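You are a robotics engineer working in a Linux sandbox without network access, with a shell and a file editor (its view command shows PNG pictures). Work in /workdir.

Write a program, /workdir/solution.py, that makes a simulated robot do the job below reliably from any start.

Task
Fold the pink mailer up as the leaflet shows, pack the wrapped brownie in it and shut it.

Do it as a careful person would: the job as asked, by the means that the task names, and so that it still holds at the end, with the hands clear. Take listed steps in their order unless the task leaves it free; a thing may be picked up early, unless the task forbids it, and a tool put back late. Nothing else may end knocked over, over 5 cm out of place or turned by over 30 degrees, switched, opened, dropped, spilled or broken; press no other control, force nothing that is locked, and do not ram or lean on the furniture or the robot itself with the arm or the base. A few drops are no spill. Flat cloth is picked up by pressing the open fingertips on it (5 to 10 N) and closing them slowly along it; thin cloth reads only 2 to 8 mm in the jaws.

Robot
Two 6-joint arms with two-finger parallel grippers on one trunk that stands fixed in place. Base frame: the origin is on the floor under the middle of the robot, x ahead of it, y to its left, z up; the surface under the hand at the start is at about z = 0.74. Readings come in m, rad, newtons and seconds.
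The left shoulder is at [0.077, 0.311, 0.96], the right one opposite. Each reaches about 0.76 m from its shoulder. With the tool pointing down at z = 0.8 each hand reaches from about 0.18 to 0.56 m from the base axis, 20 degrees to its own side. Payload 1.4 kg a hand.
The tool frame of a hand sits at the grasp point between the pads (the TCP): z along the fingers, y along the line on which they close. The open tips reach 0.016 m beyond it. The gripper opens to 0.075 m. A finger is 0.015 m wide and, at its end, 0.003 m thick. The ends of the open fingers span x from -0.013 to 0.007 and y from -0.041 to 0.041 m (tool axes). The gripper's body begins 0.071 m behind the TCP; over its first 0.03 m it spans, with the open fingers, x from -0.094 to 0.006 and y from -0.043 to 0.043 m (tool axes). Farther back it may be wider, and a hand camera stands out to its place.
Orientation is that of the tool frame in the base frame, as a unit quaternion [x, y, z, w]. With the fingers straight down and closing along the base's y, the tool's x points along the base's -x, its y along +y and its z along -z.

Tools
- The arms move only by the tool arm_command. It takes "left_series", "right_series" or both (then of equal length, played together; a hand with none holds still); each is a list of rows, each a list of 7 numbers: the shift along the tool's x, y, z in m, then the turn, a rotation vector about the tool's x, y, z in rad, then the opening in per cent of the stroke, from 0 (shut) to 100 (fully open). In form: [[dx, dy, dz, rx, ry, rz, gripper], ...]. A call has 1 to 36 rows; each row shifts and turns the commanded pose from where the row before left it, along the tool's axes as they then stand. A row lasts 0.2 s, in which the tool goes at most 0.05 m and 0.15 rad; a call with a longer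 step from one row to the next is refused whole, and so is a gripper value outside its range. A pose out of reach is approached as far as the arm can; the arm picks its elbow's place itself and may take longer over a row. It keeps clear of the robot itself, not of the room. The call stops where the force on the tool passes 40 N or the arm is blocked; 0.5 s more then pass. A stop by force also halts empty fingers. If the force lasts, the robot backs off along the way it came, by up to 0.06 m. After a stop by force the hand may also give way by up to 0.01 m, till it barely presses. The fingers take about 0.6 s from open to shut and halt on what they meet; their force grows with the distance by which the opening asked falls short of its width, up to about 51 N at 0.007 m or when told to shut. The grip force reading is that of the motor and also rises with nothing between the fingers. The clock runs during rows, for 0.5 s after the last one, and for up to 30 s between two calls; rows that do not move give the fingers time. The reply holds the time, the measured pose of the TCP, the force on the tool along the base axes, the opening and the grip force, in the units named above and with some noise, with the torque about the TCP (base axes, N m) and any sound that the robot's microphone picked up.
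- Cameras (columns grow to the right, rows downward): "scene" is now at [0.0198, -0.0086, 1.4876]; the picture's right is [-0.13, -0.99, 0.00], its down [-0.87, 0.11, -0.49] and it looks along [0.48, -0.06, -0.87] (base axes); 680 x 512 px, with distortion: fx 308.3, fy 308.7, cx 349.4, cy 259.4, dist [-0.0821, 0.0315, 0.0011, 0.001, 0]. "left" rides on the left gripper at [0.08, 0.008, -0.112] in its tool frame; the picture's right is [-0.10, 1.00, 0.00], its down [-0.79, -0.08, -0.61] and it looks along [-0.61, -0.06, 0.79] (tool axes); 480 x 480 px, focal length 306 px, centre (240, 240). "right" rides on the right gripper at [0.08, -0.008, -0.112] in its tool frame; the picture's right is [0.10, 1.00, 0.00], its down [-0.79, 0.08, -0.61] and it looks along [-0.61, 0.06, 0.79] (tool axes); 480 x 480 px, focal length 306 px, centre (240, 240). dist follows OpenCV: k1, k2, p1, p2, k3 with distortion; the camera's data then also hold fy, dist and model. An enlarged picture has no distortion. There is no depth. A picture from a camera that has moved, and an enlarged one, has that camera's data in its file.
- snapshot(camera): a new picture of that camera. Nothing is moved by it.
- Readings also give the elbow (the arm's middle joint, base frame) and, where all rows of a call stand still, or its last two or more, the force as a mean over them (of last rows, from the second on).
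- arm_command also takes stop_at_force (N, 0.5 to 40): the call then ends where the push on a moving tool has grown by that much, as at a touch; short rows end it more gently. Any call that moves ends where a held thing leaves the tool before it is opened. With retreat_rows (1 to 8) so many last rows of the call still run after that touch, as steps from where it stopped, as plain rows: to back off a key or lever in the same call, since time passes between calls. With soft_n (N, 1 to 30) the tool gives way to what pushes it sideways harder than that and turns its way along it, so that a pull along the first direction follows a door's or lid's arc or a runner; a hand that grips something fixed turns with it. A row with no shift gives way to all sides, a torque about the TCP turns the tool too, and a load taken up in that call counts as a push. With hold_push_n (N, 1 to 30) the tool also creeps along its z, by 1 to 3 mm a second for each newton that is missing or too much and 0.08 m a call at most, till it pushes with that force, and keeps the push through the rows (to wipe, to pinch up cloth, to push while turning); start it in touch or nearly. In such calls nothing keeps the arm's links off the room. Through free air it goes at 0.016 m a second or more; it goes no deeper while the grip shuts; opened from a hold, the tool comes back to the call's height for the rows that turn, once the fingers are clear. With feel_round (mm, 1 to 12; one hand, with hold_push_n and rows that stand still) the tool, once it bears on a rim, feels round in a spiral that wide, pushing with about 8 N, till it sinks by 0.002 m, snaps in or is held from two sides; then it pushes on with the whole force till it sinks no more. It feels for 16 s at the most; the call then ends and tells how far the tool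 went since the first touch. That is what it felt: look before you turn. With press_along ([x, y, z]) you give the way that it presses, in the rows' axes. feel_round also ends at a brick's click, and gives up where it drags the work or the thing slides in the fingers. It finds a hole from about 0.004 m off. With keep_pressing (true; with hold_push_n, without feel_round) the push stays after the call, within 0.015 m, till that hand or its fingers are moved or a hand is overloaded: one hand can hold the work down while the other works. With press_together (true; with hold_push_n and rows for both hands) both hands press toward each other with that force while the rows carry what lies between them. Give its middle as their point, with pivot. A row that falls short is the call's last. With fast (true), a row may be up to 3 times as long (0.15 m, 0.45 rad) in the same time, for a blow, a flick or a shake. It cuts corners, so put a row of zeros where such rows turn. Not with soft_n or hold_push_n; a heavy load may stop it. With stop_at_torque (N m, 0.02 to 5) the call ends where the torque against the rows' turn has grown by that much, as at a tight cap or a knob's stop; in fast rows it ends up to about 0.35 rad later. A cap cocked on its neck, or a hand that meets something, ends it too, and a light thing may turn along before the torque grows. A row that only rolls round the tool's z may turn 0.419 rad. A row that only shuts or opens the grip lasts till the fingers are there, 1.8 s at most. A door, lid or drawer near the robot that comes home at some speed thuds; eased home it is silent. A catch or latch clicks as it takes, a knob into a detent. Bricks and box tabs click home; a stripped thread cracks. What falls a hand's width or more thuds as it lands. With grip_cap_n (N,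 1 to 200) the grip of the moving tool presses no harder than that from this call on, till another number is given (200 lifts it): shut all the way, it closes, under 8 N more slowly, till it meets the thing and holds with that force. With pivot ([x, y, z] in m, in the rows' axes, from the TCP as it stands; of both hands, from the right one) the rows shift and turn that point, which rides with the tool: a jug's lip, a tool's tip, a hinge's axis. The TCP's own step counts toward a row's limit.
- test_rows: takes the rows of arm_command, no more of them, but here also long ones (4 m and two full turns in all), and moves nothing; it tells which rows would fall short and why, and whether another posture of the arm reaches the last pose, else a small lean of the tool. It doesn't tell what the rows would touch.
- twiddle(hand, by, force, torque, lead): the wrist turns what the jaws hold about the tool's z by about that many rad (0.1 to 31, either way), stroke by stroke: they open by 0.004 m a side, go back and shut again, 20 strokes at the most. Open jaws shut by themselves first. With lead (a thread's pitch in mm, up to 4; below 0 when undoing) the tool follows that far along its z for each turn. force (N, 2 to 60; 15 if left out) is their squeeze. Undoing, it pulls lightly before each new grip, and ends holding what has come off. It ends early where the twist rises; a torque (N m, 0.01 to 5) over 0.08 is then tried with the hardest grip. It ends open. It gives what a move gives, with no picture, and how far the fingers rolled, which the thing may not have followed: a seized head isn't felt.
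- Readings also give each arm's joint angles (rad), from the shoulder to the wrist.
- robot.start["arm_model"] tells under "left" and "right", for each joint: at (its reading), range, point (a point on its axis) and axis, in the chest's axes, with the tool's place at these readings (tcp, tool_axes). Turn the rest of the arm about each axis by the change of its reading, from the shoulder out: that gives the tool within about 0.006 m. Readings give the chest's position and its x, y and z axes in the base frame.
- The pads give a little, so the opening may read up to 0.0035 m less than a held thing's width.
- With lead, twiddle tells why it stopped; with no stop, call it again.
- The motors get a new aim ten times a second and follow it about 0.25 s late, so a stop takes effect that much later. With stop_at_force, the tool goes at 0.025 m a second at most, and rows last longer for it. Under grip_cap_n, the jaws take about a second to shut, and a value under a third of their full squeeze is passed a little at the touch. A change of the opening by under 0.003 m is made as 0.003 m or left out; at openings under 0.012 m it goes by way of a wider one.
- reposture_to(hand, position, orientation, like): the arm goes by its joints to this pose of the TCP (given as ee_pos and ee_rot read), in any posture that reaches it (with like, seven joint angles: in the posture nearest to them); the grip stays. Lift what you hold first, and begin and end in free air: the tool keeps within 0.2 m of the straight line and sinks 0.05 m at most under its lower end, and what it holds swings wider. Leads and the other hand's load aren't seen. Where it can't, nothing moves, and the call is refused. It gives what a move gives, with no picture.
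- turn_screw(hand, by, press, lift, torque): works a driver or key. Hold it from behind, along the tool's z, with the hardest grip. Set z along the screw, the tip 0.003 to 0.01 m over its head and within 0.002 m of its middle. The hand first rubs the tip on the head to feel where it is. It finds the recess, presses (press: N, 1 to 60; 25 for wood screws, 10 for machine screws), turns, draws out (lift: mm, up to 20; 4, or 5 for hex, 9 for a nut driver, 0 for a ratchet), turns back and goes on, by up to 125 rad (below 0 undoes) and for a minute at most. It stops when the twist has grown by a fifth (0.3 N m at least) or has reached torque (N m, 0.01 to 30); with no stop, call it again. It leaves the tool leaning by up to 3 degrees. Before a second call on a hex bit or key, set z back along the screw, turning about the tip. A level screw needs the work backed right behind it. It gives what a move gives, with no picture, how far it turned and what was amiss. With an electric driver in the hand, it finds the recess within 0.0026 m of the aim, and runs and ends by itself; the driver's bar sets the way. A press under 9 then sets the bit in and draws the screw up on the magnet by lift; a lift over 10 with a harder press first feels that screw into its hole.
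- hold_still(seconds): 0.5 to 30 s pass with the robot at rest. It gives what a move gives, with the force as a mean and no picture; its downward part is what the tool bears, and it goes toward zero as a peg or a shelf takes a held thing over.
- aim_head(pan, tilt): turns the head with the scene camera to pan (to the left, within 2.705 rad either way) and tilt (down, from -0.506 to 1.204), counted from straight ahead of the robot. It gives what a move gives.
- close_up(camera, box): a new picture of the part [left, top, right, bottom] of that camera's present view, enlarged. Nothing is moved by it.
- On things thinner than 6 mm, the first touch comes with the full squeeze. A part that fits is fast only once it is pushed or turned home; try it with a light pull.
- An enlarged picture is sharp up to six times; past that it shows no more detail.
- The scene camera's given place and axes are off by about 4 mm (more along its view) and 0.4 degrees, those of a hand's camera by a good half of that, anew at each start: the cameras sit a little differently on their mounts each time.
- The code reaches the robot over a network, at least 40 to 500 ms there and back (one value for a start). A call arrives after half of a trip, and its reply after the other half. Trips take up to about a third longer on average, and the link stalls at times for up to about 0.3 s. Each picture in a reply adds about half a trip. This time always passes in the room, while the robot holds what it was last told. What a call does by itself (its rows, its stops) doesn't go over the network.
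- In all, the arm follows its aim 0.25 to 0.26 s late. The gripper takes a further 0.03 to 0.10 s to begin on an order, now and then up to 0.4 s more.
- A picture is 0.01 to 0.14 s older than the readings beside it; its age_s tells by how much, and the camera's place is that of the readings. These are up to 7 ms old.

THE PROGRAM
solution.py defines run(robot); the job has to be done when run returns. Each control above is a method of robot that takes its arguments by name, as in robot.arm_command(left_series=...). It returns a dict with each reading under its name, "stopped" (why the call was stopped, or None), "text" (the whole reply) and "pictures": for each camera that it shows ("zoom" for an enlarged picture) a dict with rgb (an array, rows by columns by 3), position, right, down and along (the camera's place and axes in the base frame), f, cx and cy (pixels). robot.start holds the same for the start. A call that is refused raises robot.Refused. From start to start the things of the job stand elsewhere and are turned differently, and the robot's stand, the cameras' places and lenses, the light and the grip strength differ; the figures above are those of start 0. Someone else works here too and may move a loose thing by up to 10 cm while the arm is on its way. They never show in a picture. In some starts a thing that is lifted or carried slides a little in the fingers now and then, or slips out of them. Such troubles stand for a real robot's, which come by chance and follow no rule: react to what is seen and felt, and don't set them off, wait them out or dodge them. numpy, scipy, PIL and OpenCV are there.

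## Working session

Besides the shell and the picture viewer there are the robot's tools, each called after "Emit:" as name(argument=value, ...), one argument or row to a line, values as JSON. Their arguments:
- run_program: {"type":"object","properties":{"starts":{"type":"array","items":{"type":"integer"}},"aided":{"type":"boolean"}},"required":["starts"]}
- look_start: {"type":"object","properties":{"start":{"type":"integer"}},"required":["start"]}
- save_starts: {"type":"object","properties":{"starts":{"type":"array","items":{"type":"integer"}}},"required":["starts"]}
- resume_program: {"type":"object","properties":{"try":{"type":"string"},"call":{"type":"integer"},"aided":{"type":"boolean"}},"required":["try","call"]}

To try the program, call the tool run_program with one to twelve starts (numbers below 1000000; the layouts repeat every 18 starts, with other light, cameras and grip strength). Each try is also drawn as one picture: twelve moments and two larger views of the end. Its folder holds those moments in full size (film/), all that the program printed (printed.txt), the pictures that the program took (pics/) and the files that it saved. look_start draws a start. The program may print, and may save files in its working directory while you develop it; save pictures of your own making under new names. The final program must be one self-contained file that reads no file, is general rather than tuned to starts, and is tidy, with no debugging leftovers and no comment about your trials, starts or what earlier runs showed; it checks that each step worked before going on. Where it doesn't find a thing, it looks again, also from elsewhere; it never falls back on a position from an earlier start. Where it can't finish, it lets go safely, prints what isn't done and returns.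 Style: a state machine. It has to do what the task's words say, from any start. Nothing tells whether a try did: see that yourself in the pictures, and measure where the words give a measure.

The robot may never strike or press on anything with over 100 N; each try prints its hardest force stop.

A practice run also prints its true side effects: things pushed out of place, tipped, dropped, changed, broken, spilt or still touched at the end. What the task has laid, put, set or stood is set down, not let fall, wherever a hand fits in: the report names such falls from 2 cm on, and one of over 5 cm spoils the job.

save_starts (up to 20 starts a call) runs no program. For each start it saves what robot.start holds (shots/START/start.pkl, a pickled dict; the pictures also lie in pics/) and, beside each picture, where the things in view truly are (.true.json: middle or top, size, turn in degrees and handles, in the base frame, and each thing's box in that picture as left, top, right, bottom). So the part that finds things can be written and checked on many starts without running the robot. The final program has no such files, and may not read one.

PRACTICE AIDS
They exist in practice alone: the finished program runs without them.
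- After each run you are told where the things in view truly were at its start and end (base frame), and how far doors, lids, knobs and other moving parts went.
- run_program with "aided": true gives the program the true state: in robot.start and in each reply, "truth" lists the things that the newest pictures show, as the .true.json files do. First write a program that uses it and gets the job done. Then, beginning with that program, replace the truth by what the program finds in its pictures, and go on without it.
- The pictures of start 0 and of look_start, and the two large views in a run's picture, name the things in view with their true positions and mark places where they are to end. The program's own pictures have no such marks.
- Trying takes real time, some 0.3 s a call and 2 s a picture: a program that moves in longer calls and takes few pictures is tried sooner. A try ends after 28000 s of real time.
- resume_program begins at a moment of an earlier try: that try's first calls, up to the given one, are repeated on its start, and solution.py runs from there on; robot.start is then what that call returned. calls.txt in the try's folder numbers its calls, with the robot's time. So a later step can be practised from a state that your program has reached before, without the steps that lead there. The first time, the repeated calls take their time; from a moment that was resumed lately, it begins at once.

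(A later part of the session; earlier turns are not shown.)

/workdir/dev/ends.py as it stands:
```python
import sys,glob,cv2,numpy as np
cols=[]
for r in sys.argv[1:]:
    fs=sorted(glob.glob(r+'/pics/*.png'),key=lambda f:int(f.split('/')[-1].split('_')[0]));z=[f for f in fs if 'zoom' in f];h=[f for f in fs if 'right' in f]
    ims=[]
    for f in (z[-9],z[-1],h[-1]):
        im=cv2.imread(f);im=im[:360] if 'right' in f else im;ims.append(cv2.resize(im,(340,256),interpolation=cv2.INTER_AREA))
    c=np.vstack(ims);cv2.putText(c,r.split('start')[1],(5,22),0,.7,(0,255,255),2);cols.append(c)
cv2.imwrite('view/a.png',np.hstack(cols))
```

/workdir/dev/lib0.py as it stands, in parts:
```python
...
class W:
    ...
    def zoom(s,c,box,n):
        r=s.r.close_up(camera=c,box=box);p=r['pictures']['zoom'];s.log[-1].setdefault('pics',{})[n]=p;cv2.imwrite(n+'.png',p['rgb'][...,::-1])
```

Emit:
run_program(
  starts=[128,129,131,132,133,134],
)

```text
start 128: the program ran to its end; ended at 963 s after 405 calls; force stops 0; side effects: none; picture: runs/119_start128/film.png
truly, at the start (base frame, m): pink mailer middle [0.346, -0.044, 0.741], turned -30.0 degrees; wrapped brownie middle [0.451, -0.24, 0.754], turned 140.0 degrees; pink mailer inside top [0.348, -0.04, 0.743], turned -30.0 degrees; pink mailer left outer wall middle [0.244, 0.015, 0.741], turned to -0.0 degrees (shut 90.0, open 0.0); pink mailer left back ear middle [0.293, 0.084, 0.741], turned to 0.0 degrees (shut 90.0, open 0.0); pink mailer left wall top middle [0.216, 0.032, 0.741], turned to -0.0 degrees (shut 90.0, open 0.0); pink mailer left inner wall middle [0.189, 0.048, 0.741], turned to 0.0 degrees (shut 90.0, open 0.0); pink mailer back wall middle [0.389, 0.03, 0.741], turned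 to -0.0 degrees (shut 90.0, open 0.0); pink mailer left front ear middle [0.208, -0.061, 0.741], turned to -0.0 degrees (shut 90.0, open 0.0); pink mailer right front ear middle [0.398, -0.172, 0.741], turned to -0.0 degrees (shut 90.0, open 0.0); pink mailer left lid wing middle [0.347, 0.153, 0.741], turned to 0.0 degrees (shut 90.0, open 0.0); pink mailer front wall middle [0.303, -0.117, 0.741], turned to 0.0 degrees (shut 90.0, open 0.0); pink mailer lid middle [0.431, 0.103, 0.741], turned to -0.0 degrees (shut 90.0, open 0.0); pink mailer right outer wall middle [0.447, -0.103, 0.741], turned to -0.0 degrees (shut 90.0, open 0.0); pink mailer right wall top middle [0.475, -0.119, 0.741], turned to 0.0 degrees (shut 90.0, open 0.0); pink mailer right back ear middle [0.483, -0.026, 0.741], turned to 0.0 degrees (shut 90.0, open 0.0)
truly, at the end (base frame, m): pink mailer middle [0.403, -0.002, 0.741], turned -82.0 degrees; wrapped brownie middle [0.412, -0.002, 0.757], turned 93.0 degrees; pink mailer inside top [0.407, -0.001, 0.743], turned -82.0 degrees; pink mailer right front ear middle [0.383, -0.091, 0.769], turned to 89.5 degrees (shut 90.0, open 0.0); pink mailer right wall top middle [0.415, -0.086, 0.8], turned to 86.0 degrees (shut 90.0, open 0.0); pink mailer left wall top middle [0.392, 0.083, 0.8], turned to 86.1 degrees (shut 90.0, open 0.0); pink mailer right outer wall middle [0.415, -0.09, 0.771], turned to 89.5 degrees (shut 90.0, open 0.0); pink mailer left front ear middle [0.36, 0.078, 0.769], turned to 89.5 degrees (shut 90.0, open 0.0); pink mailer right inner wall middle [0.414, -0.083, 0.771], turned to 93.3 degrees (shut 90.0, open 0.0); pink mailer left outer wall middle [0.391, 0.086, 0.771], turned to 89.5 degrees (shut 90.0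, open 0.0); pink mailer right lid wing middle [0.413, -0.073, 0.776], turned to 103.1 degrees (shut 90.0, open 0.0); pink mailer left inner wall middle [0.392, 0.079, 0.771], turned to 93.1 degrees (shut 90.0, open 0.0); pink mailer left lid wing middle [0.394, 0.07, 0.776], turned to 103.2 degrees (shut 90.0, open 0.0); pink mailer left back ear middle [0.423, 0.087, 0.769], turned to 89.5 degrees (shut 90.0, open 0.0); pink mailer right back ear middle [0.445, -0.082, 0.769], turned to 89.5 degrees (shut 90.0, open 0.0); pink mailer front wall middle [0.347, -0.01, 0.77], turned to 89.3 degrees (shut 90.0, open 0.0)
truly, parts that move: pink mailer left outer wall turns from 90 (shut) to 0 (open) degrees: -0 at the start, -0.4 to 90.5 on the way, 89.5 at the end; pink mailer left back ear turns from 90 (shut) to 0 (open) degrees: 0 at the start, -47.1 to 170.6 on the way, 89.5 at the end; pink mailer left wall top turns from 90 (shut) to 0 (open) degrees: -0 at the start, -0 to 99.3 on the way, 86.1 at the end; pink mailer left inner wall turns from 90 (shut) to 0 (open) degrees: 0 at the start, 0 to 108 on the way, 93.1 at the end; pink mailer back wall turns from 90 (shut) to 0 (open) degrees: -0 at the start, -0.1 to 154.2 on the way, 90.9 at the end; pink mailer left front ear turns from 90 (shut) to 0 (open) degrees: -0 at the start, -0 to 172 on the way, 89.5 at the end; pink mailer right front ear turns from 90 (shut) to 0 (open) degrees: -0 at the start, -0.1 to 172 on the way, 89.5 at the end; pink mailer left lid wing turns from 90 (shut) to 0 (open) degrees: 0 at the start, -12.2 to 172 on the way, 103.2 at the end
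The brownie is packed and the mailer is shut.

start 129: the program ran to its end; ended at 935 s after 392 calls; force stops 0; side effects: none; picture: runs/119_start129/film.png
truly, at the start (base frame, m): pink mailer middle [0.302, 0.141, 0.741], turned -56.0 degrees; wrapped brownie middle [0.418, -0.154, 0.754], turned -139.0 degrees; pink mailer inside top [0.306, 0.143, 0.743], turned -56.0 degrees; pink mailer right front ear middle [0.295, 0.002, 0.741], turned to -0.0 degrees (shut 90.0, open 0.0); pink mailer right outer wall middle [0.369, 0.044, 0.741], turned to -0.0 degrees (shut 90.0, open 0.0); pink mailer right wall top middle [0.387, 0.017, 0.741], turned to 0.0 degrees (shut 90.0, open 0.0); pink mailer front wall middle [0.232, 0.093, 0.741], turned to 0.0 degrees (shut 90.0, open 0.0); pink mailer right inner wall middle [0.405, -0.009, 0.741], turned to 0.0 degrees (shut 90.0, open 0.0); pink mailer left outer wall middle [0.236, 0.238, 0.741], turned to -0.0 degrees (shut 90.0, open 0.0); pink mailer right back ear middle [0.434, 0.097, 0.741], turned to 0.0 degrees (shut 90.0, open 0.0); pink mailer back wall middle [0.373, 0.189, 0.741], turned to -0.0 degrees (shut 90.0, open 0.0); pink mailer left back ear middle [0.31, 0.279, 0.741], turned to 0.0 degrees (shut 90.0, open 0.0); pink mailer left wall top middle [0.218, 0.264, 0.741], turned to 0.0 degrees (shut 90.0, open 0.0); pink mailer left front ear middle [0.171, 0.184, 0.741], turned to -0.0 degrees (shut 90.0, open 0.0); pink mailer left inner wall middle [0.2, 0.291, 0.741], turned to 0.0 degrees (shut 90.0, open 0.0); pink mailer lid middle [0.442, 0.236, 0.741], turned to -0.0 degrees (shut 90.0, open 0.0)
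truly, at the end (base frame, m): pink mailer middle [0.405, -0.001, 0.741], turned -82.0 degrees; wrapped brownie middle [0.421, -0.003, 0.757], turned -87.0 degrees; pink mailer inside top [0.409, -0.001, 0.743], turned -82.0 degrees; pink mailer right front ear middle [0.385, -0.09, 0.769], turned to 89.5 degrees (shut 90.0, open 0.0); pink mailer left wall top middle [0.394, 0.083, 0.8], turned to 79.4 degrees (shut 90.0, open 0.0); pink mailer right wall top middle [0.417, -0.086, 0.8], turned to 84.7 degrees (shut 90.0, open 0.0); pink mailer left front ear middle [0.362, 0.079, 0.769], turned to 89.5 degrees (shut 90.0, open 0.0); pink mailer left outer wall middle [0.394, 0.086, 0.771], turned to 89.6 degrees (shut 90.0, open 0.0); pink mailer right outer wall middle [0.417, -0.089, 0.771], turned to 89.5 degrees (shut 90.0, open 0.0); pink mailer right inner wall middle [0.416, -0.082, 0.772], turned to 94.6 degrees (shut 90.0, open 0.0); pink mailer left inner wall middle [0.395, 0.079, 0.772], turned to 99.8 degrees (shut 90.0, open 0.0); pink mailer right lid wing middle [0.416, -0.073, 0.776], turned to 103.1 degrees (shut 90.0, open 0.0); pink mailer left lid wing middle [0.396, 0.07, 0.776], turned to 103.1 degrees (shut 90.0, open 0.0); pink mailer left back ear middle [0.425, 0.087, 0.769], turned to 89.5 degrees (shut 90.0, open 0.0); pink mailer right back ear middle [0.447, -0.081, 0.769], turned to 89.5 degrees (shut 90.0, open 0.0); pink mailer front wall middle [0.349, -0.009, 0.77], turned to 89.4 degrees (shut 90.0, open 0.0)
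truly, parts that move: pink mailer right front ear turns from 90 (shut) to 0 (open) degrees: -0 at the start, -0 to 172 on the way, 89.5 at the end; pink mailer right outer wall turns from 90 (shut) to 0 (open) degrees: -0 at the start, -0.1 to 90.5 on the way, 89.5 at the end; pink mailer right wall top turns from 90 (shut) to 0 (open) degrees: 0 at the start, 0 to 99.1 on the way, 84.7 at the end; pink mailer front wall turns from 90 (shut) to 0 (open) degrees: 0 at the start, 0 to 90.2 on the way, 89.4 at the end; pink mailer right inner wall turns from 90 (shut) to 0 (open) degrees: 0 at the start, 0 to 109.7 on the way, 94.6 at the end; pink mailer left outer wall turns from 90 (shut) to 0 (open) degrees: -0 at the start, -0.1 to 90.4 on the way, 89.6 at the end; pink mailer right back ear turns from 90 (shut) to 0 (open) degrees: 0 at the start, -48.2 to 165.9 on the way, 89.5 at the end; pink mailer back wall turns from 90 (shut) to 0 (open) degrees: -0 at the start, -0.1 to 153.4 on the way, 90.9 at the end
The brownie is packed and the mailer is shut.

start 131: the program ran to its end; ended at 893 s after 375 calls; force stops 0; side effects: none; picture: runs/119_start131/film.png
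truly, at the start (base frame, m): pink mailer middle [0.341, 0.004, 0.741], turned -85.0 degrees; wrapped brownie middle [0.446, -0.252, 0.754], turned -179.0 degrees; pink mailer inside top [0.345, 0.005, 0.743], turned -85.0 degrees; pink mailer front wall middle [0.256, -0.003, 0.741], turned to 0.0 degrees (shut 90.0, open 0.0); pink mailer left front ear middle [0.247, 0.106, 0.741], turned to -0.0 degrees (shut 90.0, open 0.0); pink mailer left outer wall middle [0.33, 0.121, 0.741], turned to -0.0 degrees (shut 90.0, open 0.0); pink mailer left wall top middle [0.327, 0.153, 0.741], turned to 0.0 degrees (shut 90.0, open 0.0); pink mailer right front ear middle [0.267, -0.113, 0.741], turned to -0.0 degrees (shut 90.0, open 0.0); pink mailer back wall middle [0.426, 0.012, 0.741], turned to -0.0 degrees (shut 90.0, open 0.0); pink mailer left inner wall middle [0.324, 0.185, 0.741], turned to 0.0 degrees (shut 90.0, open 0.0); pink mailer right outer wall middle [0.351, -0.113, 0.741], turned to -0.0 degrees (shut 90.0, open 0.0); pink mailer left back ear middle [0.415, 0.121, 0.741], turned to 0.0 degrees (shut 90.0, open 0.0); pink mailer right wall top middle [0.354, -0.145, 0.741], turned to 0.0 degrees (shut 90.0, open 0.0); pink mailer right inner wall middle [0.357, -0.177, 0.741], turned to 0.0 degrees (shut 90.0, open 0.0); pink mailer right back ear middle [0.434, -0.098, 0.741], turned to 0.0 degrees (shut 90.0, open 0.0); pink mailer lid middle [0.509, 0.02, 0.741], turned to -0.0 degrees (shut 90.0, open 0.0)
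truly, at the end (base frame, m): pink mailer middle [0.396, -0.012, 0.741], turned -89.0 degrees; wrapped brownie middle [0.409, -0.011, 0.757], turned -92.0 degrees; pink mailer inside top [0.4, -0.012, 0.743], turned -89.0 degrees; pink mailer right wall top middle [0.398, -0.098, 0.8], turned to 85.4 degrees (shut 90.0, open 0.0); pink mailer right front ear middle [0.366, -0.098, 0.769], turned to 89.5 degrees (shut 90.0, open 0.0); pink mailer left wall top middle [0.394, 0.073, 0.8], turned to 85.7 degrees (shut 90.0, open 0.0); pink mailer right outer wall middle [0.398, -0.101, 0.771], turned to 89.5 degrees (shut 90.0, open 0.0); pink mailer left front ear middle [0.362, 0.072, 0.769], turned to 89.5 degrees (shut 90.0, open 0.0); pink mailer right inner wall middle [0.398, -0.094, 0.772], turned to 93.8 degrees (shut 90.0, open 0.0); pink mailer right lid wing middle [0.398, -0.085, 0.776], turned to 103.2 degrees (shut 90.0, open 0.0); pink mailer left outer wall middle [0.394, 0.076, 0.771], turned to 89.5 degrees (shut 90.0, open 0.0); pink mailer left inner wall middle [0.394, 0.069, 0.772], turned to 93.5 degrees (shut 90.0, open 0.0); pink mailer right back ear middle [0.429, -0.097, 0.769], turned to 89.5 degrees (shut 90.0, open 0.0); pink mailer left lid wing middle [0.395, 0.06, 0.776], turned to 103.2 degrees (shut 90.0, open 0.0); pink mailer left back ear middle [0.425, 0.073, 0.769], turned to 89.5 degrees (shut 90.0, open 0.0); pink mailer front wall middle [0.339, -0.014, 0.77], turned to 89.3 degrees (shut 90.0, open 0.0)
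truly, parts that move: pink mailer front wall turns from 90 (shut) to 0 (open) degrees: 0 at the start, 0 to 89.7 on the way, 89.3 at the end; pink mailer left front ear turns from 90 (shut) to 0 (open) degrees: -0 at the start, -0 to 172 on the way, 89.5 at the end; pink mailer left outer wall turns from 90 (shut) to 0 (open) degrees: -0 at the start, -0.1 to 90.5 on the way, 89.5 at the end; pink mailer left wall top turns from 90 (shut) to 0 (open) degrees: 0 at the start, 0 to 99.4 on the way, 85.7 at the end; pink mailer right front ear turns from 90 (shut) to 0 (open) degrees: -0 at the start, -0 to 172 on the way, 89.5 at the end; pink mailer back wall turns from 90 (shut) to 0 (open) degrees: -0 at the start, -0.1 to 153.3 on the way, 91 at the end; pink mailer left inner wall turns from 90 (shut) to 0 (open) degrees: 0 at the start, 0 to 108.3 on the way, 93.5 at the end; pink mailer right outer wall turns from 90 (shut) to 0 (open) degrees: -0 at the start, -0.1 to 90.5 on the way, 89.5 at the end
The brownie is packed and the mailer is shut.

start 132: the program ran to its end; ended at 1062 s after 402 calls; force stops 0; side effects: none; picture: runs/119_start132/film.png
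truly, at the start (base frame, m): pink mailer middle [0.421, 0.089, 0.741], turned -58.0 degrees; wrapped brownie middle [0.394, -0.152, 0.754], turned 127.0 degrees; pink mailer inside top [0.425, 0.091, 0.743], turned -58.0 degrees; pink mailer left wall top middle [0.342, 0.217, 0.741], turned to 0.0 degrees (shut 90.0, open 0.0); pink mailer left outer wall middle [0.359, 0.189, 0.741], turned to -0.0 degrees (shut 90.0, open 0.0); pink mailer left inner wall middle [0.325, 0.244, 0.741], turned to 0.0 degrees (shut 90.0, open 0.0); pink mailer left front ear middle [0.292, 0.138, 0.741], turned to -0.0 degrees (shut 90.0, open 0.0); pink mailer left back ear middle [0.435, 0.227, 0.741], turned to 0.0 degrees (shut 90.0, open 0.0); pink mailer right front ear middle [0.407, -0.048, 0.741], turned to -0.0 degrees (shut 90.0, open 0.0); pink mailer front wall middle [0.349, 0.044, 0.741], turned to 0.0 degrees (shut 90.0, open 0.0); pink mailer back wall middle [0.494, 0.134, 0.741], turned to -0.0 degrees (shut 90.0, open 0.0); pink mailer left lid wing middle [0.514, 0.263, 0.741], turned to 0.0 degrees (shut 90.0, open 0.0); pink mailer right outer wall middle [0.483, -0.011, 0.741], turned to -0.0 degrees (shut 90.0, open 0.0); pink mailer right wall top middle [0.5, -0.038, 0.741], turned to 0.0 degrees (shut 90.0, open 0.0); pink mailer right inner wall middle [0.517, -0.065, 0.741], turned to 0.0 degrees (shut 90.0, open 0.0); pink mailer lid middle [0.565, 0.179, 0.741], turned to -0.0 degrees (shut 90.0, open 0.0)
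truly, at the end (base frame, m): pink mailer middle [0.395, -0.013, 0.741], turned -87.0 degrees; wrapped brownie middle [0.405, -0.015, 0.757], turned 88.0 degrees; pink mailer inside top [0.399, -0.013, 0.743], turned -87.0 degrees; pink mailer right wall top middle [0.4, -0.099, 0.8], turned to 83.8 degrees (shut 90.0, open 0.0); pink mailer right front ear middle [0.368, -0.1, 0.769], turned to 89.5 degrees (shut 90.0, open 0.0); pink mailer left wall top middle [0.39, 0.072, 0.8], turned to 83.9 degrees (shut 90.0, open 0.0); pink mailer right outer wall middle [0.4, -0.102, 0.771], turned to 89.5 degrees (shut 90.0, open 0.0); pink mailer left front ear middle [0.359, 0.07, 0.769], turned to 89.5 degrees (shut 90.0, open 0.0); pink mailer right inner wall middle [0.4, -0.095, 0.772], turned to 95.5 degrees (shut 90.0, open 0.0); pink mailer left outer wall middle [0.39, 0.075, 0.771], turned to 89.5 degrees (shut 90.0, open 0.0); pink mailer right lid wing middle [0.4, -0.086, 0.776], turned to 103.0 degrees (shut 90.0, open 0.0); pink mailer left inner wall middle [0.391, 0.068, 0.772], turned to 95.4 degrees (shut 90.0, open 0.0); pink mailer left lid wing middle [0.392, 0.059, 0.776], turned to 103.1 degrees (shut 90.0, open 0.0); pink mailer right back ear middle [0.431, -0.097, 0.769], turned to 89.5 degrees (shut 90.0, open 0.0); pink mailer left back ear middle [0.422, 0.073, 0.769], turned to 89.5 degrees (shut 90.0, open 0.0); pink mailer front wall middle [0.339, -0.017, 0.77], turned to 89.3 degrees (shut 90.0, open 0.0)
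truly, parts that move: pink mailer left wall top turns from 90 (shut) to 0 (open) degrees: 0 at the start, 0 to 99.3 on the way, 83.9 at the end; pink mailer left outer wall turns from 90 (shut) to 0 (open) degrees: -0 at the start, -0.1 to 90.5 on the way, 89.5 at the end; pink mailer left inner wall turns from 90 (shut) to 0 (open) degrees: 0 at the start, -0.1 to 108.6 on the way, 95.4 at the end; pink mailer left front ear turns from 90 (shut) to 0 (open) degrees: -0 at the start, -1.8 to 172 on the way, 89.5 at the end; pink mailer left back ear turns from 90 (shut) to 0 (open) degrees: 0 at the start, -46.2 to 162.7 on the way, 89.5 at the end; pink mailer right front ear turns from 90 (shut) to 0 (open) degrees: -0 at the start, -0 to 171.9 on the way, 89.5 at the end; pink mailer front wall turns from 90 (shut) to 0 (open) degrees: 0 at the start, 0 to 89.7 on the way, 89.3 at the end; pink mailer back wall turns from 90 (shut) to 0 (open) degrees: -0 at the start, -0.1 to 153.9 on the way, 90.9 at the end
The brownie is packed and the mailer is shut.

start 133: the program ran to its end; ended at 898 s after 359 calls; force stops 0; side effects: none; picture: runs/119_start133/film.png
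truly, at the start (base frame, m): pink mailer middle [0.411, 0.009, 0.741], turned -97.0 degrees; wrapped brownie middle [0.539, -0.218, 0.754], turned -10.0 degrees; pink mailer inside top [0.414, 0.008, 0.743], turned -97.0 degrees; pink mailer left front ear middle [0.341, 0.128, 0.741], turned to -0.0 degrees (shut 90.0, open 0.0); pink mailer front wall middle [0.326, 0.02, 0.741], turned to 0.0 degrees (shut 90.0, open 0.0); pink mailer left outer wall middle [0.425, 0.125, 0.741], turned to -0.0 degrees (shut 90.0, open 0.0); pink mailer left wall top middle [0.43, 0.157, 0.741], turned to 0.0 degrees (shut 90.0, open 0.0); pink mailer left inner wall middle [0.434, 0.189, 0.741], turned to 0.0 degrees (shut 90.0, open 0.0); pink mailer left back ear middle [0.508, 0.107, 0.741], turned to 0.0 degrees (shut 90.0, open 0.0); pink mailer right front ear middle [0.313, -0.089, 0.741], turned to -0.0 degrees (shut 90.0, open 0.0); pink mailer back wall middle [0.495, -0.002, 0.741], turned to -0.0 degrees (shut 90.0, open 0.0); pink mailer right outer wall middle [0.396, -0.108, 0.741], turned to -0.0 degrees (shut 90.0, open 0.0); pink mailer right wall top middle [0.391, -0.14, 0.741], turned to 0.0 degrees (shut 90.0, open 0.0); pink mailer right back ear middle [0.48, -0.111, 0.741], turned to 0.0 degrees (shut 90.0, open 0.0); pink mailer left lid wing middle [0.592, 0.085, 0.741], turned to 0.0 degrees (shut 90.0, open 0.0); pink mailer right inner wall middle [0.387, -0.171, 0.741], turned to 0.0 degrees (shut 90.0, open 0.0)
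truly, at the end (base frame, m): pink mailer middle [0.391, -0.004, 0.741], turned -86.0 degrees; pink mailer inside top [0.395, -0.004, 0.743], turned -86.0 degrees; pink mailer right wall top middle [0.397, -0.089, 0.8], turned to 86.1 degrees (shut 90.0, open 0.0); pink mailer right front ear middle [0.365, -0.091, 0.769], turned to 89.5 degrees (shut 90.0, open 0.0); pink mailer left wall top middle [0.385, 0.081, 0.8], turned to 87.2 degrees (shut 90.0, open 0.0); pink mailer left front ear middle [0.354, 0.079, 0.769], turned to 89.5 degrees (shut 90.0, open 0.0); pink mailer right outer wall middle [0.397, -0.092, 0.771], turned to 89.5 degrees (shut 90.0, open 0.0); pink mailer left outer wall middle [0.385, 0.084, 0.771], turned to 89.5 degrees (shut 90.0, open 0.0); pink mailer right inner wall middle [0.397, -0.085, 0.771], turned to 93.1 degrees (shut 90.0, open 0.0); pink mailer right lid wing middle [0.397, -0.076, 0.776], turned to 103.2 degrees (shut 90.0, open 0.0); pink mailer left inner wall middle [0.386, 0.077, 0.771], turned to 92.1 degrees (shut 90.0, open 0.0); pink mailer left lid wing middle [0.387, 0.068, 0.776], turned to 103.3 degrees (shut 90.0, open 0.0); pink mailer left back ear middle [0.417, 0.083, 0.769], turned to 89.5 degrees (shut 90.0, open 0.0); pink mailer right back ear middle [0.428, -0.087, 0.769], turned to 89.5 degrees (shut 90.0, open 0.0); pink mailer front wall middle [0.335, -0.008, 0.77], turned to 89.3 degrees (shut 90.0, open 0.0); pink mailer tuck flap middle [0.338, -0.008, 0.769], turned to 88.0 degrees (shut 90.0, open 0.0)
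truly, parts that move: pink mailer left front ear turns from 90 (shut) to 0 (open) degrees: -0 at the start, -0.8 to 172 on the way, 89.5 at the end; pink mailer front wall turns from 90 (shut) to 0 (open) degrees: 0 at the start, 0 to 90.5 on the way, 89.3 at the end; pink mailer left outer wall turns from 90 (shut) to 0 (open) degrees: -0 at the start, -0.1 to 90.5 on the way, 89.5 at the end; pink mailer left wall top turns from 90 (shut) to 0 (open) degrees: 0 at the start, 0 to 99.4 on the way, 87.2 at the end; pink mailer left inner wall turns from 90 (shut) to 0 (open) degrees: 0 at the start, 0 to 100.5 on the way, 92.1 at the end; pink mailer left back ear turns from 90 (shut) to 0 (open) degrees: 0 at the start, -44.6 to 164.2 on the way, 89.5 at the end; pink mailer right front ear turns from 90 (shut) to 0 (open) degrees: -0 at the start, -0 to 172 on the way, 89.5 at the end; pink mailer back wall turns from 90 (shut) to 0 (open) degrees: -0 at the start, -0.1 to 153.4 on the way, 90.9 at the end
The brownie is packed and the mailer is shut.

start 134: the program ran to its end; ended at 1015 s after 381 calls; force stops 0; side effects: none; picture: runs/119_start134/film.png
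truly, at the start (base frame, m): pink mailer middle [0.346, 0.251, 0.741], turned -116.0 degrees; wrapped brownie middle [0.334, -0.067, 0.754], turned 96.0 degrees; pink mailer inside top [0.35, 0.249, 0.743], turned -116.0 degrees; pink mailer right inner wall middle [0.266, 0.088, 0.741], turned to 0.0 degrees (shut 90.0, open 0.0); pink mailer front wall middle [0.27, 0.289, 0.741], turned to 0.0 degrees (shut 90.0, open 0.0); pink mailer left front ear middle [0.32, 0.387, 0.741], turned to -0.0 degrees (shut 90.0, open 0.0); pink mailer right wall top middle [0.28, 0.117, 0.741], turned to 0.0 degrees (shut 90.0, open 0.0); pink mailer left outer wall middle [0.398, 0.356, 0.741], turned to -0.0 degrees (shut 90.0, open 0.0); pink mailer right outer wall middle [0.294, 0.146, 0.741], turned to -0.0 degrees (shut 90.0, open 0.0); pink mailer right back ear middle [0.373, 0.115, 0.741], turned to 0.0 degrees (shut 90.0, open 0.0); pink mailer left wall top middle [0.413, 0.386, 0.741], turned to 0.0 degrees (shut 90.0, open 0.0); pink mailer left inner wall middle [0.427, 0.414, 0.741], turned to 0.0 degrees (shut 90.0, open 0.0); pink mailer right front ear middle [0.222, 0.19, 0.741], turned to -0.0 degrees (shut 90.0, open 0.0); pink mailer back wall middle [0.423, 0.213, 0.741], turned to -0.0 degrees (shut 90.0, open 0.0); pink mailer left back ear middle [0.47, 0.312, 0.741], turned to 0.0 degrees (shut 90.0, open 0.0); pink mailer right lid wing middle [0.455, 0.088, 0.741], turned to 0.0 degrees (shut 90.0, open 0.0)
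truly, at the end (base frame, m): pink mailer middle [0.399, -0.004, 0.741], turned -87.0 degrees; wrapped brownie middle [0.412, 0.0, 0.757], turned 89.0 degrees; pink mailer inside top [0.403, -0.004, 0.743], turned -87.0 degrees; pink mailer right wall top middle [0.403, -0.089, 0.8], turned to 85.6 degrees (shut 90.0, open 0.0); pink mailer right front ear middle [0.371, -0.091, 0.769], turned to 89.5 degrees (shut 90.0, open 0.0); pink mailer left wall top middle [0.394, 0.081, 0.8], turned to 84.9 degrees (shut 90.0, open 0.0); pink mailer right outer wall middle [0.403, -0.093, 0.771], turned to 89.5 degrees (shut 90.0, open 0.0); pink mailer left front ear middle [0.362, 0.079, 0.769], turned to 89.5 degrees (shut 90.0, open 0.0); pink mailer right inner wall middle [0.403, -0.086, 0.772], turned to 93.7 degrees (shut 90.0, open 0.0); pink mailer right lid wing middle [0.403, -0.076, 0.776], turned to 103.2 degrees (shut 90.0, open 0.0); pink mailer left outer wall middle [0.394, 0.084, 0.771], turned to 89.5 degrees (shut 90.0, open 0.0); pink mailer left inner wall middle [0.395, 0.077, 0.772], turned to 94.4 degrees (shut 90.0, open 0.0); pink mailer right back ear middle [0.434, -0.088, 0.769], turned to 89.5 degrees (shut 90.0, open 0.0); pink mailer left lid wing middle [0.396, 0.068, 0.776], turned to 103.3 degrees (shut 90.0, open 0.0); pink mailer left back ear middle [0.425, 0.082, 0.769], turned to 89.5 degrees (shut 90.0, open 0.0); pink mailer front wall middle [0.342, -0.007, 0.77], turned to 89.3 degrees (shut 90.0, open 0.0)
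truly, parts that move: pink mailer right inner wall turns from 90 (shut) to 0 (open) degrees: 0 at the start, 0 to 108.8 on the way, 93.7 at the end; pink mailer front wall turns from 90 (shut) to 0 (open) degrees: 0 at the start, 0 to 89.9 on the way, 89.3 at the end; pink mailer left front ear turns from 90 (shut) to 0 (open) degrees: -0 at the start, -1.4 to 172 on the way, 89.5 at the end; pink mailer right wall top turns from 90 (shut) to 0 (open) degrees: 0 at the start, 0 to 99.3 on the way, 85.6 at the end; pink mailer left outer wall turns from 90 (shut) to 0 (open) degrees: -0 at the start, -0.2 to 90.5 on the way, 89.5 at the end; pink mailer right outer wall turns from 90 (shut) to 0 (open) degrees: -0 at the start, -0.1 to 90.5 on the way, 89.5 at the end; pink mailer right back ear turns from 90 (shut) to 0 (open) degrees: 0 at the start, -49.1 to 164 on the way, 89.5 at the end; pink mailer left wall top turns from 90 (shut) to 0 (open) degrees: 0 at the start, 0 to 99.3 on the way, 84.9 at the end
The brownie is packed and the mailer is shut.
```

```bash
cd /workdir && cmp solution.py old/final_v4.py && python3 dev/ends.py runs/119_start128 runs/119_start129 runs/119_start131 runs/119_start132 runs/119_start133 runs/119_start134; cat runs/118_start1*/printed.txt runs/119_start1*/printed.txt | sort | uniq -c
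```

```text
     12 The brownie is packed and the mailer is shut.
      1 fold_tuck: the tuck did not fold
      1 raise_front: the arms were stopped in row 7 (left hand): the force on the tool passed its limit at 40 N (the readings are from after the stop); the commanded pose is now the measured one
```

View /workdir/view/a.png

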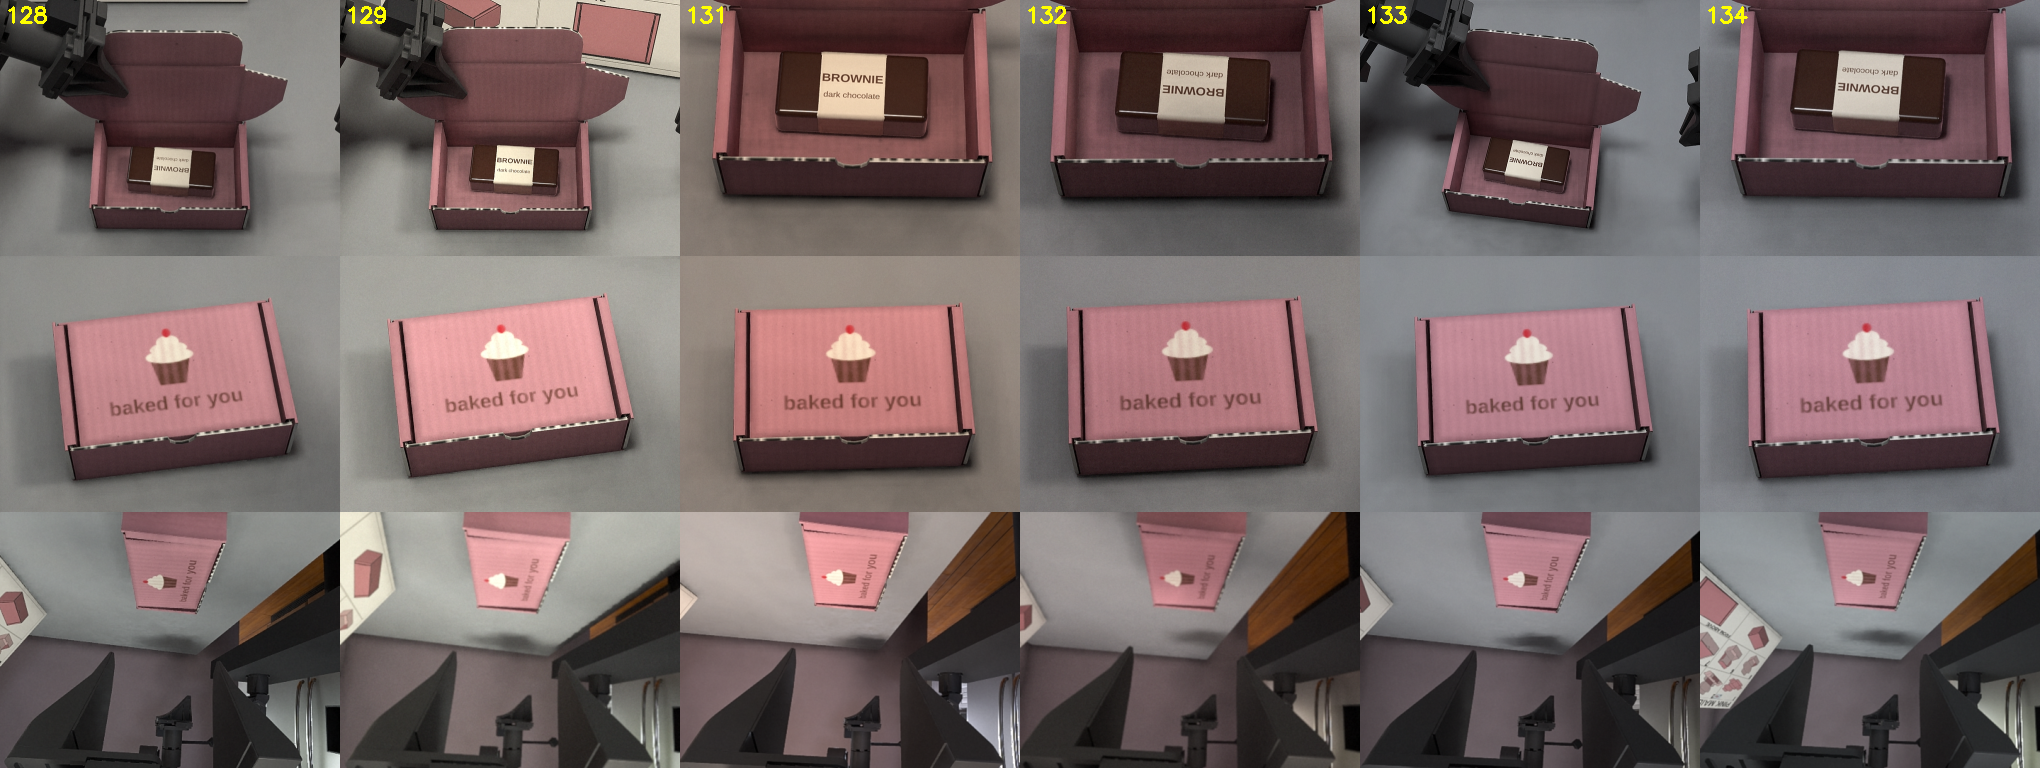

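```bash
cd /workdir && python3 - <<'EOF'
import glob,cv2,numpy as np
num=lambda f:int(f.split('/')[-1].split('_')[0])
cols=[]
for r in sorted(glob.glob('runs/118_start1*')+glob.glob('runs/119_start1*'),key=lambda r:r[-3:]):
    z=sorted(glob.glob(r+'/pics/*zoom.png'),key=num);c=[]
    for f in z[-9:-5]:
        im=cv2.resize(cv2.imread(f),(168,126),interpolation=cv2.INTER_AREA);cv2.putText(im,'%s/%d'%(r[-3:],num(f)),(2,12),0,.45,(0,255,255),1);c.append(im)
    cols.append(np.vstack(c))
r='runs/118_start141';z=[f for f in sorted(glob.glob(r+'/pics/*zoom.png'),key=num)][-17:-5];c=[]
for f in z:
    im=cv2.resize(cv2.imread(f),(168,126),interpolation=cv2.INTER_AREA);cv2.putText(im,'141/%d'%num(f),(2,12),0,.45,(0,255,0),1);c.append(im)
cv2.imwrite('view/a.png',np.vstack([np.hstack(cols),np.hstack(c)]))
EOF
```

```text
(no output)
```

View /workdir/view/a.png

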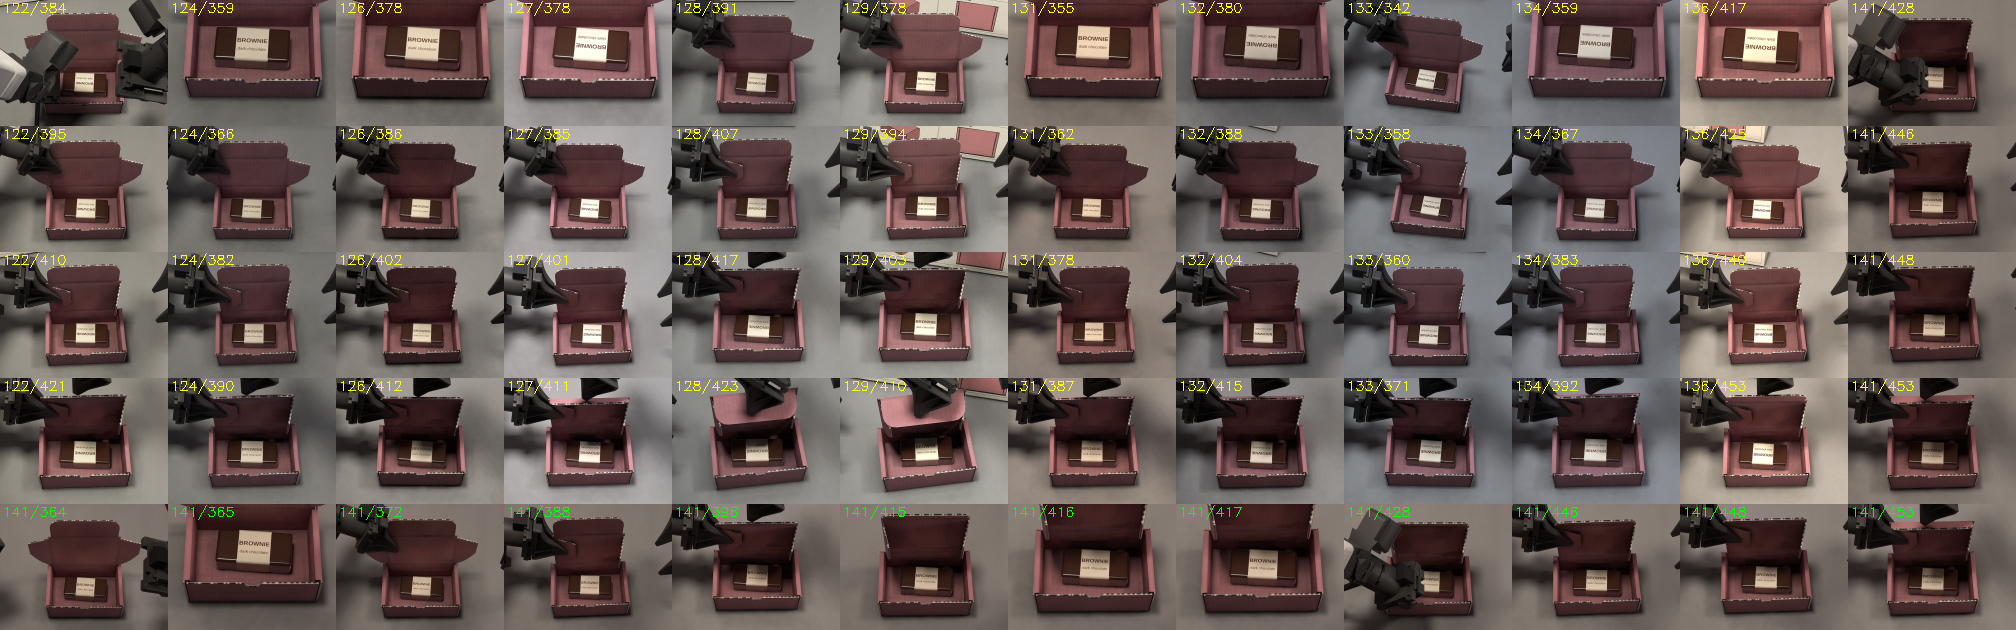

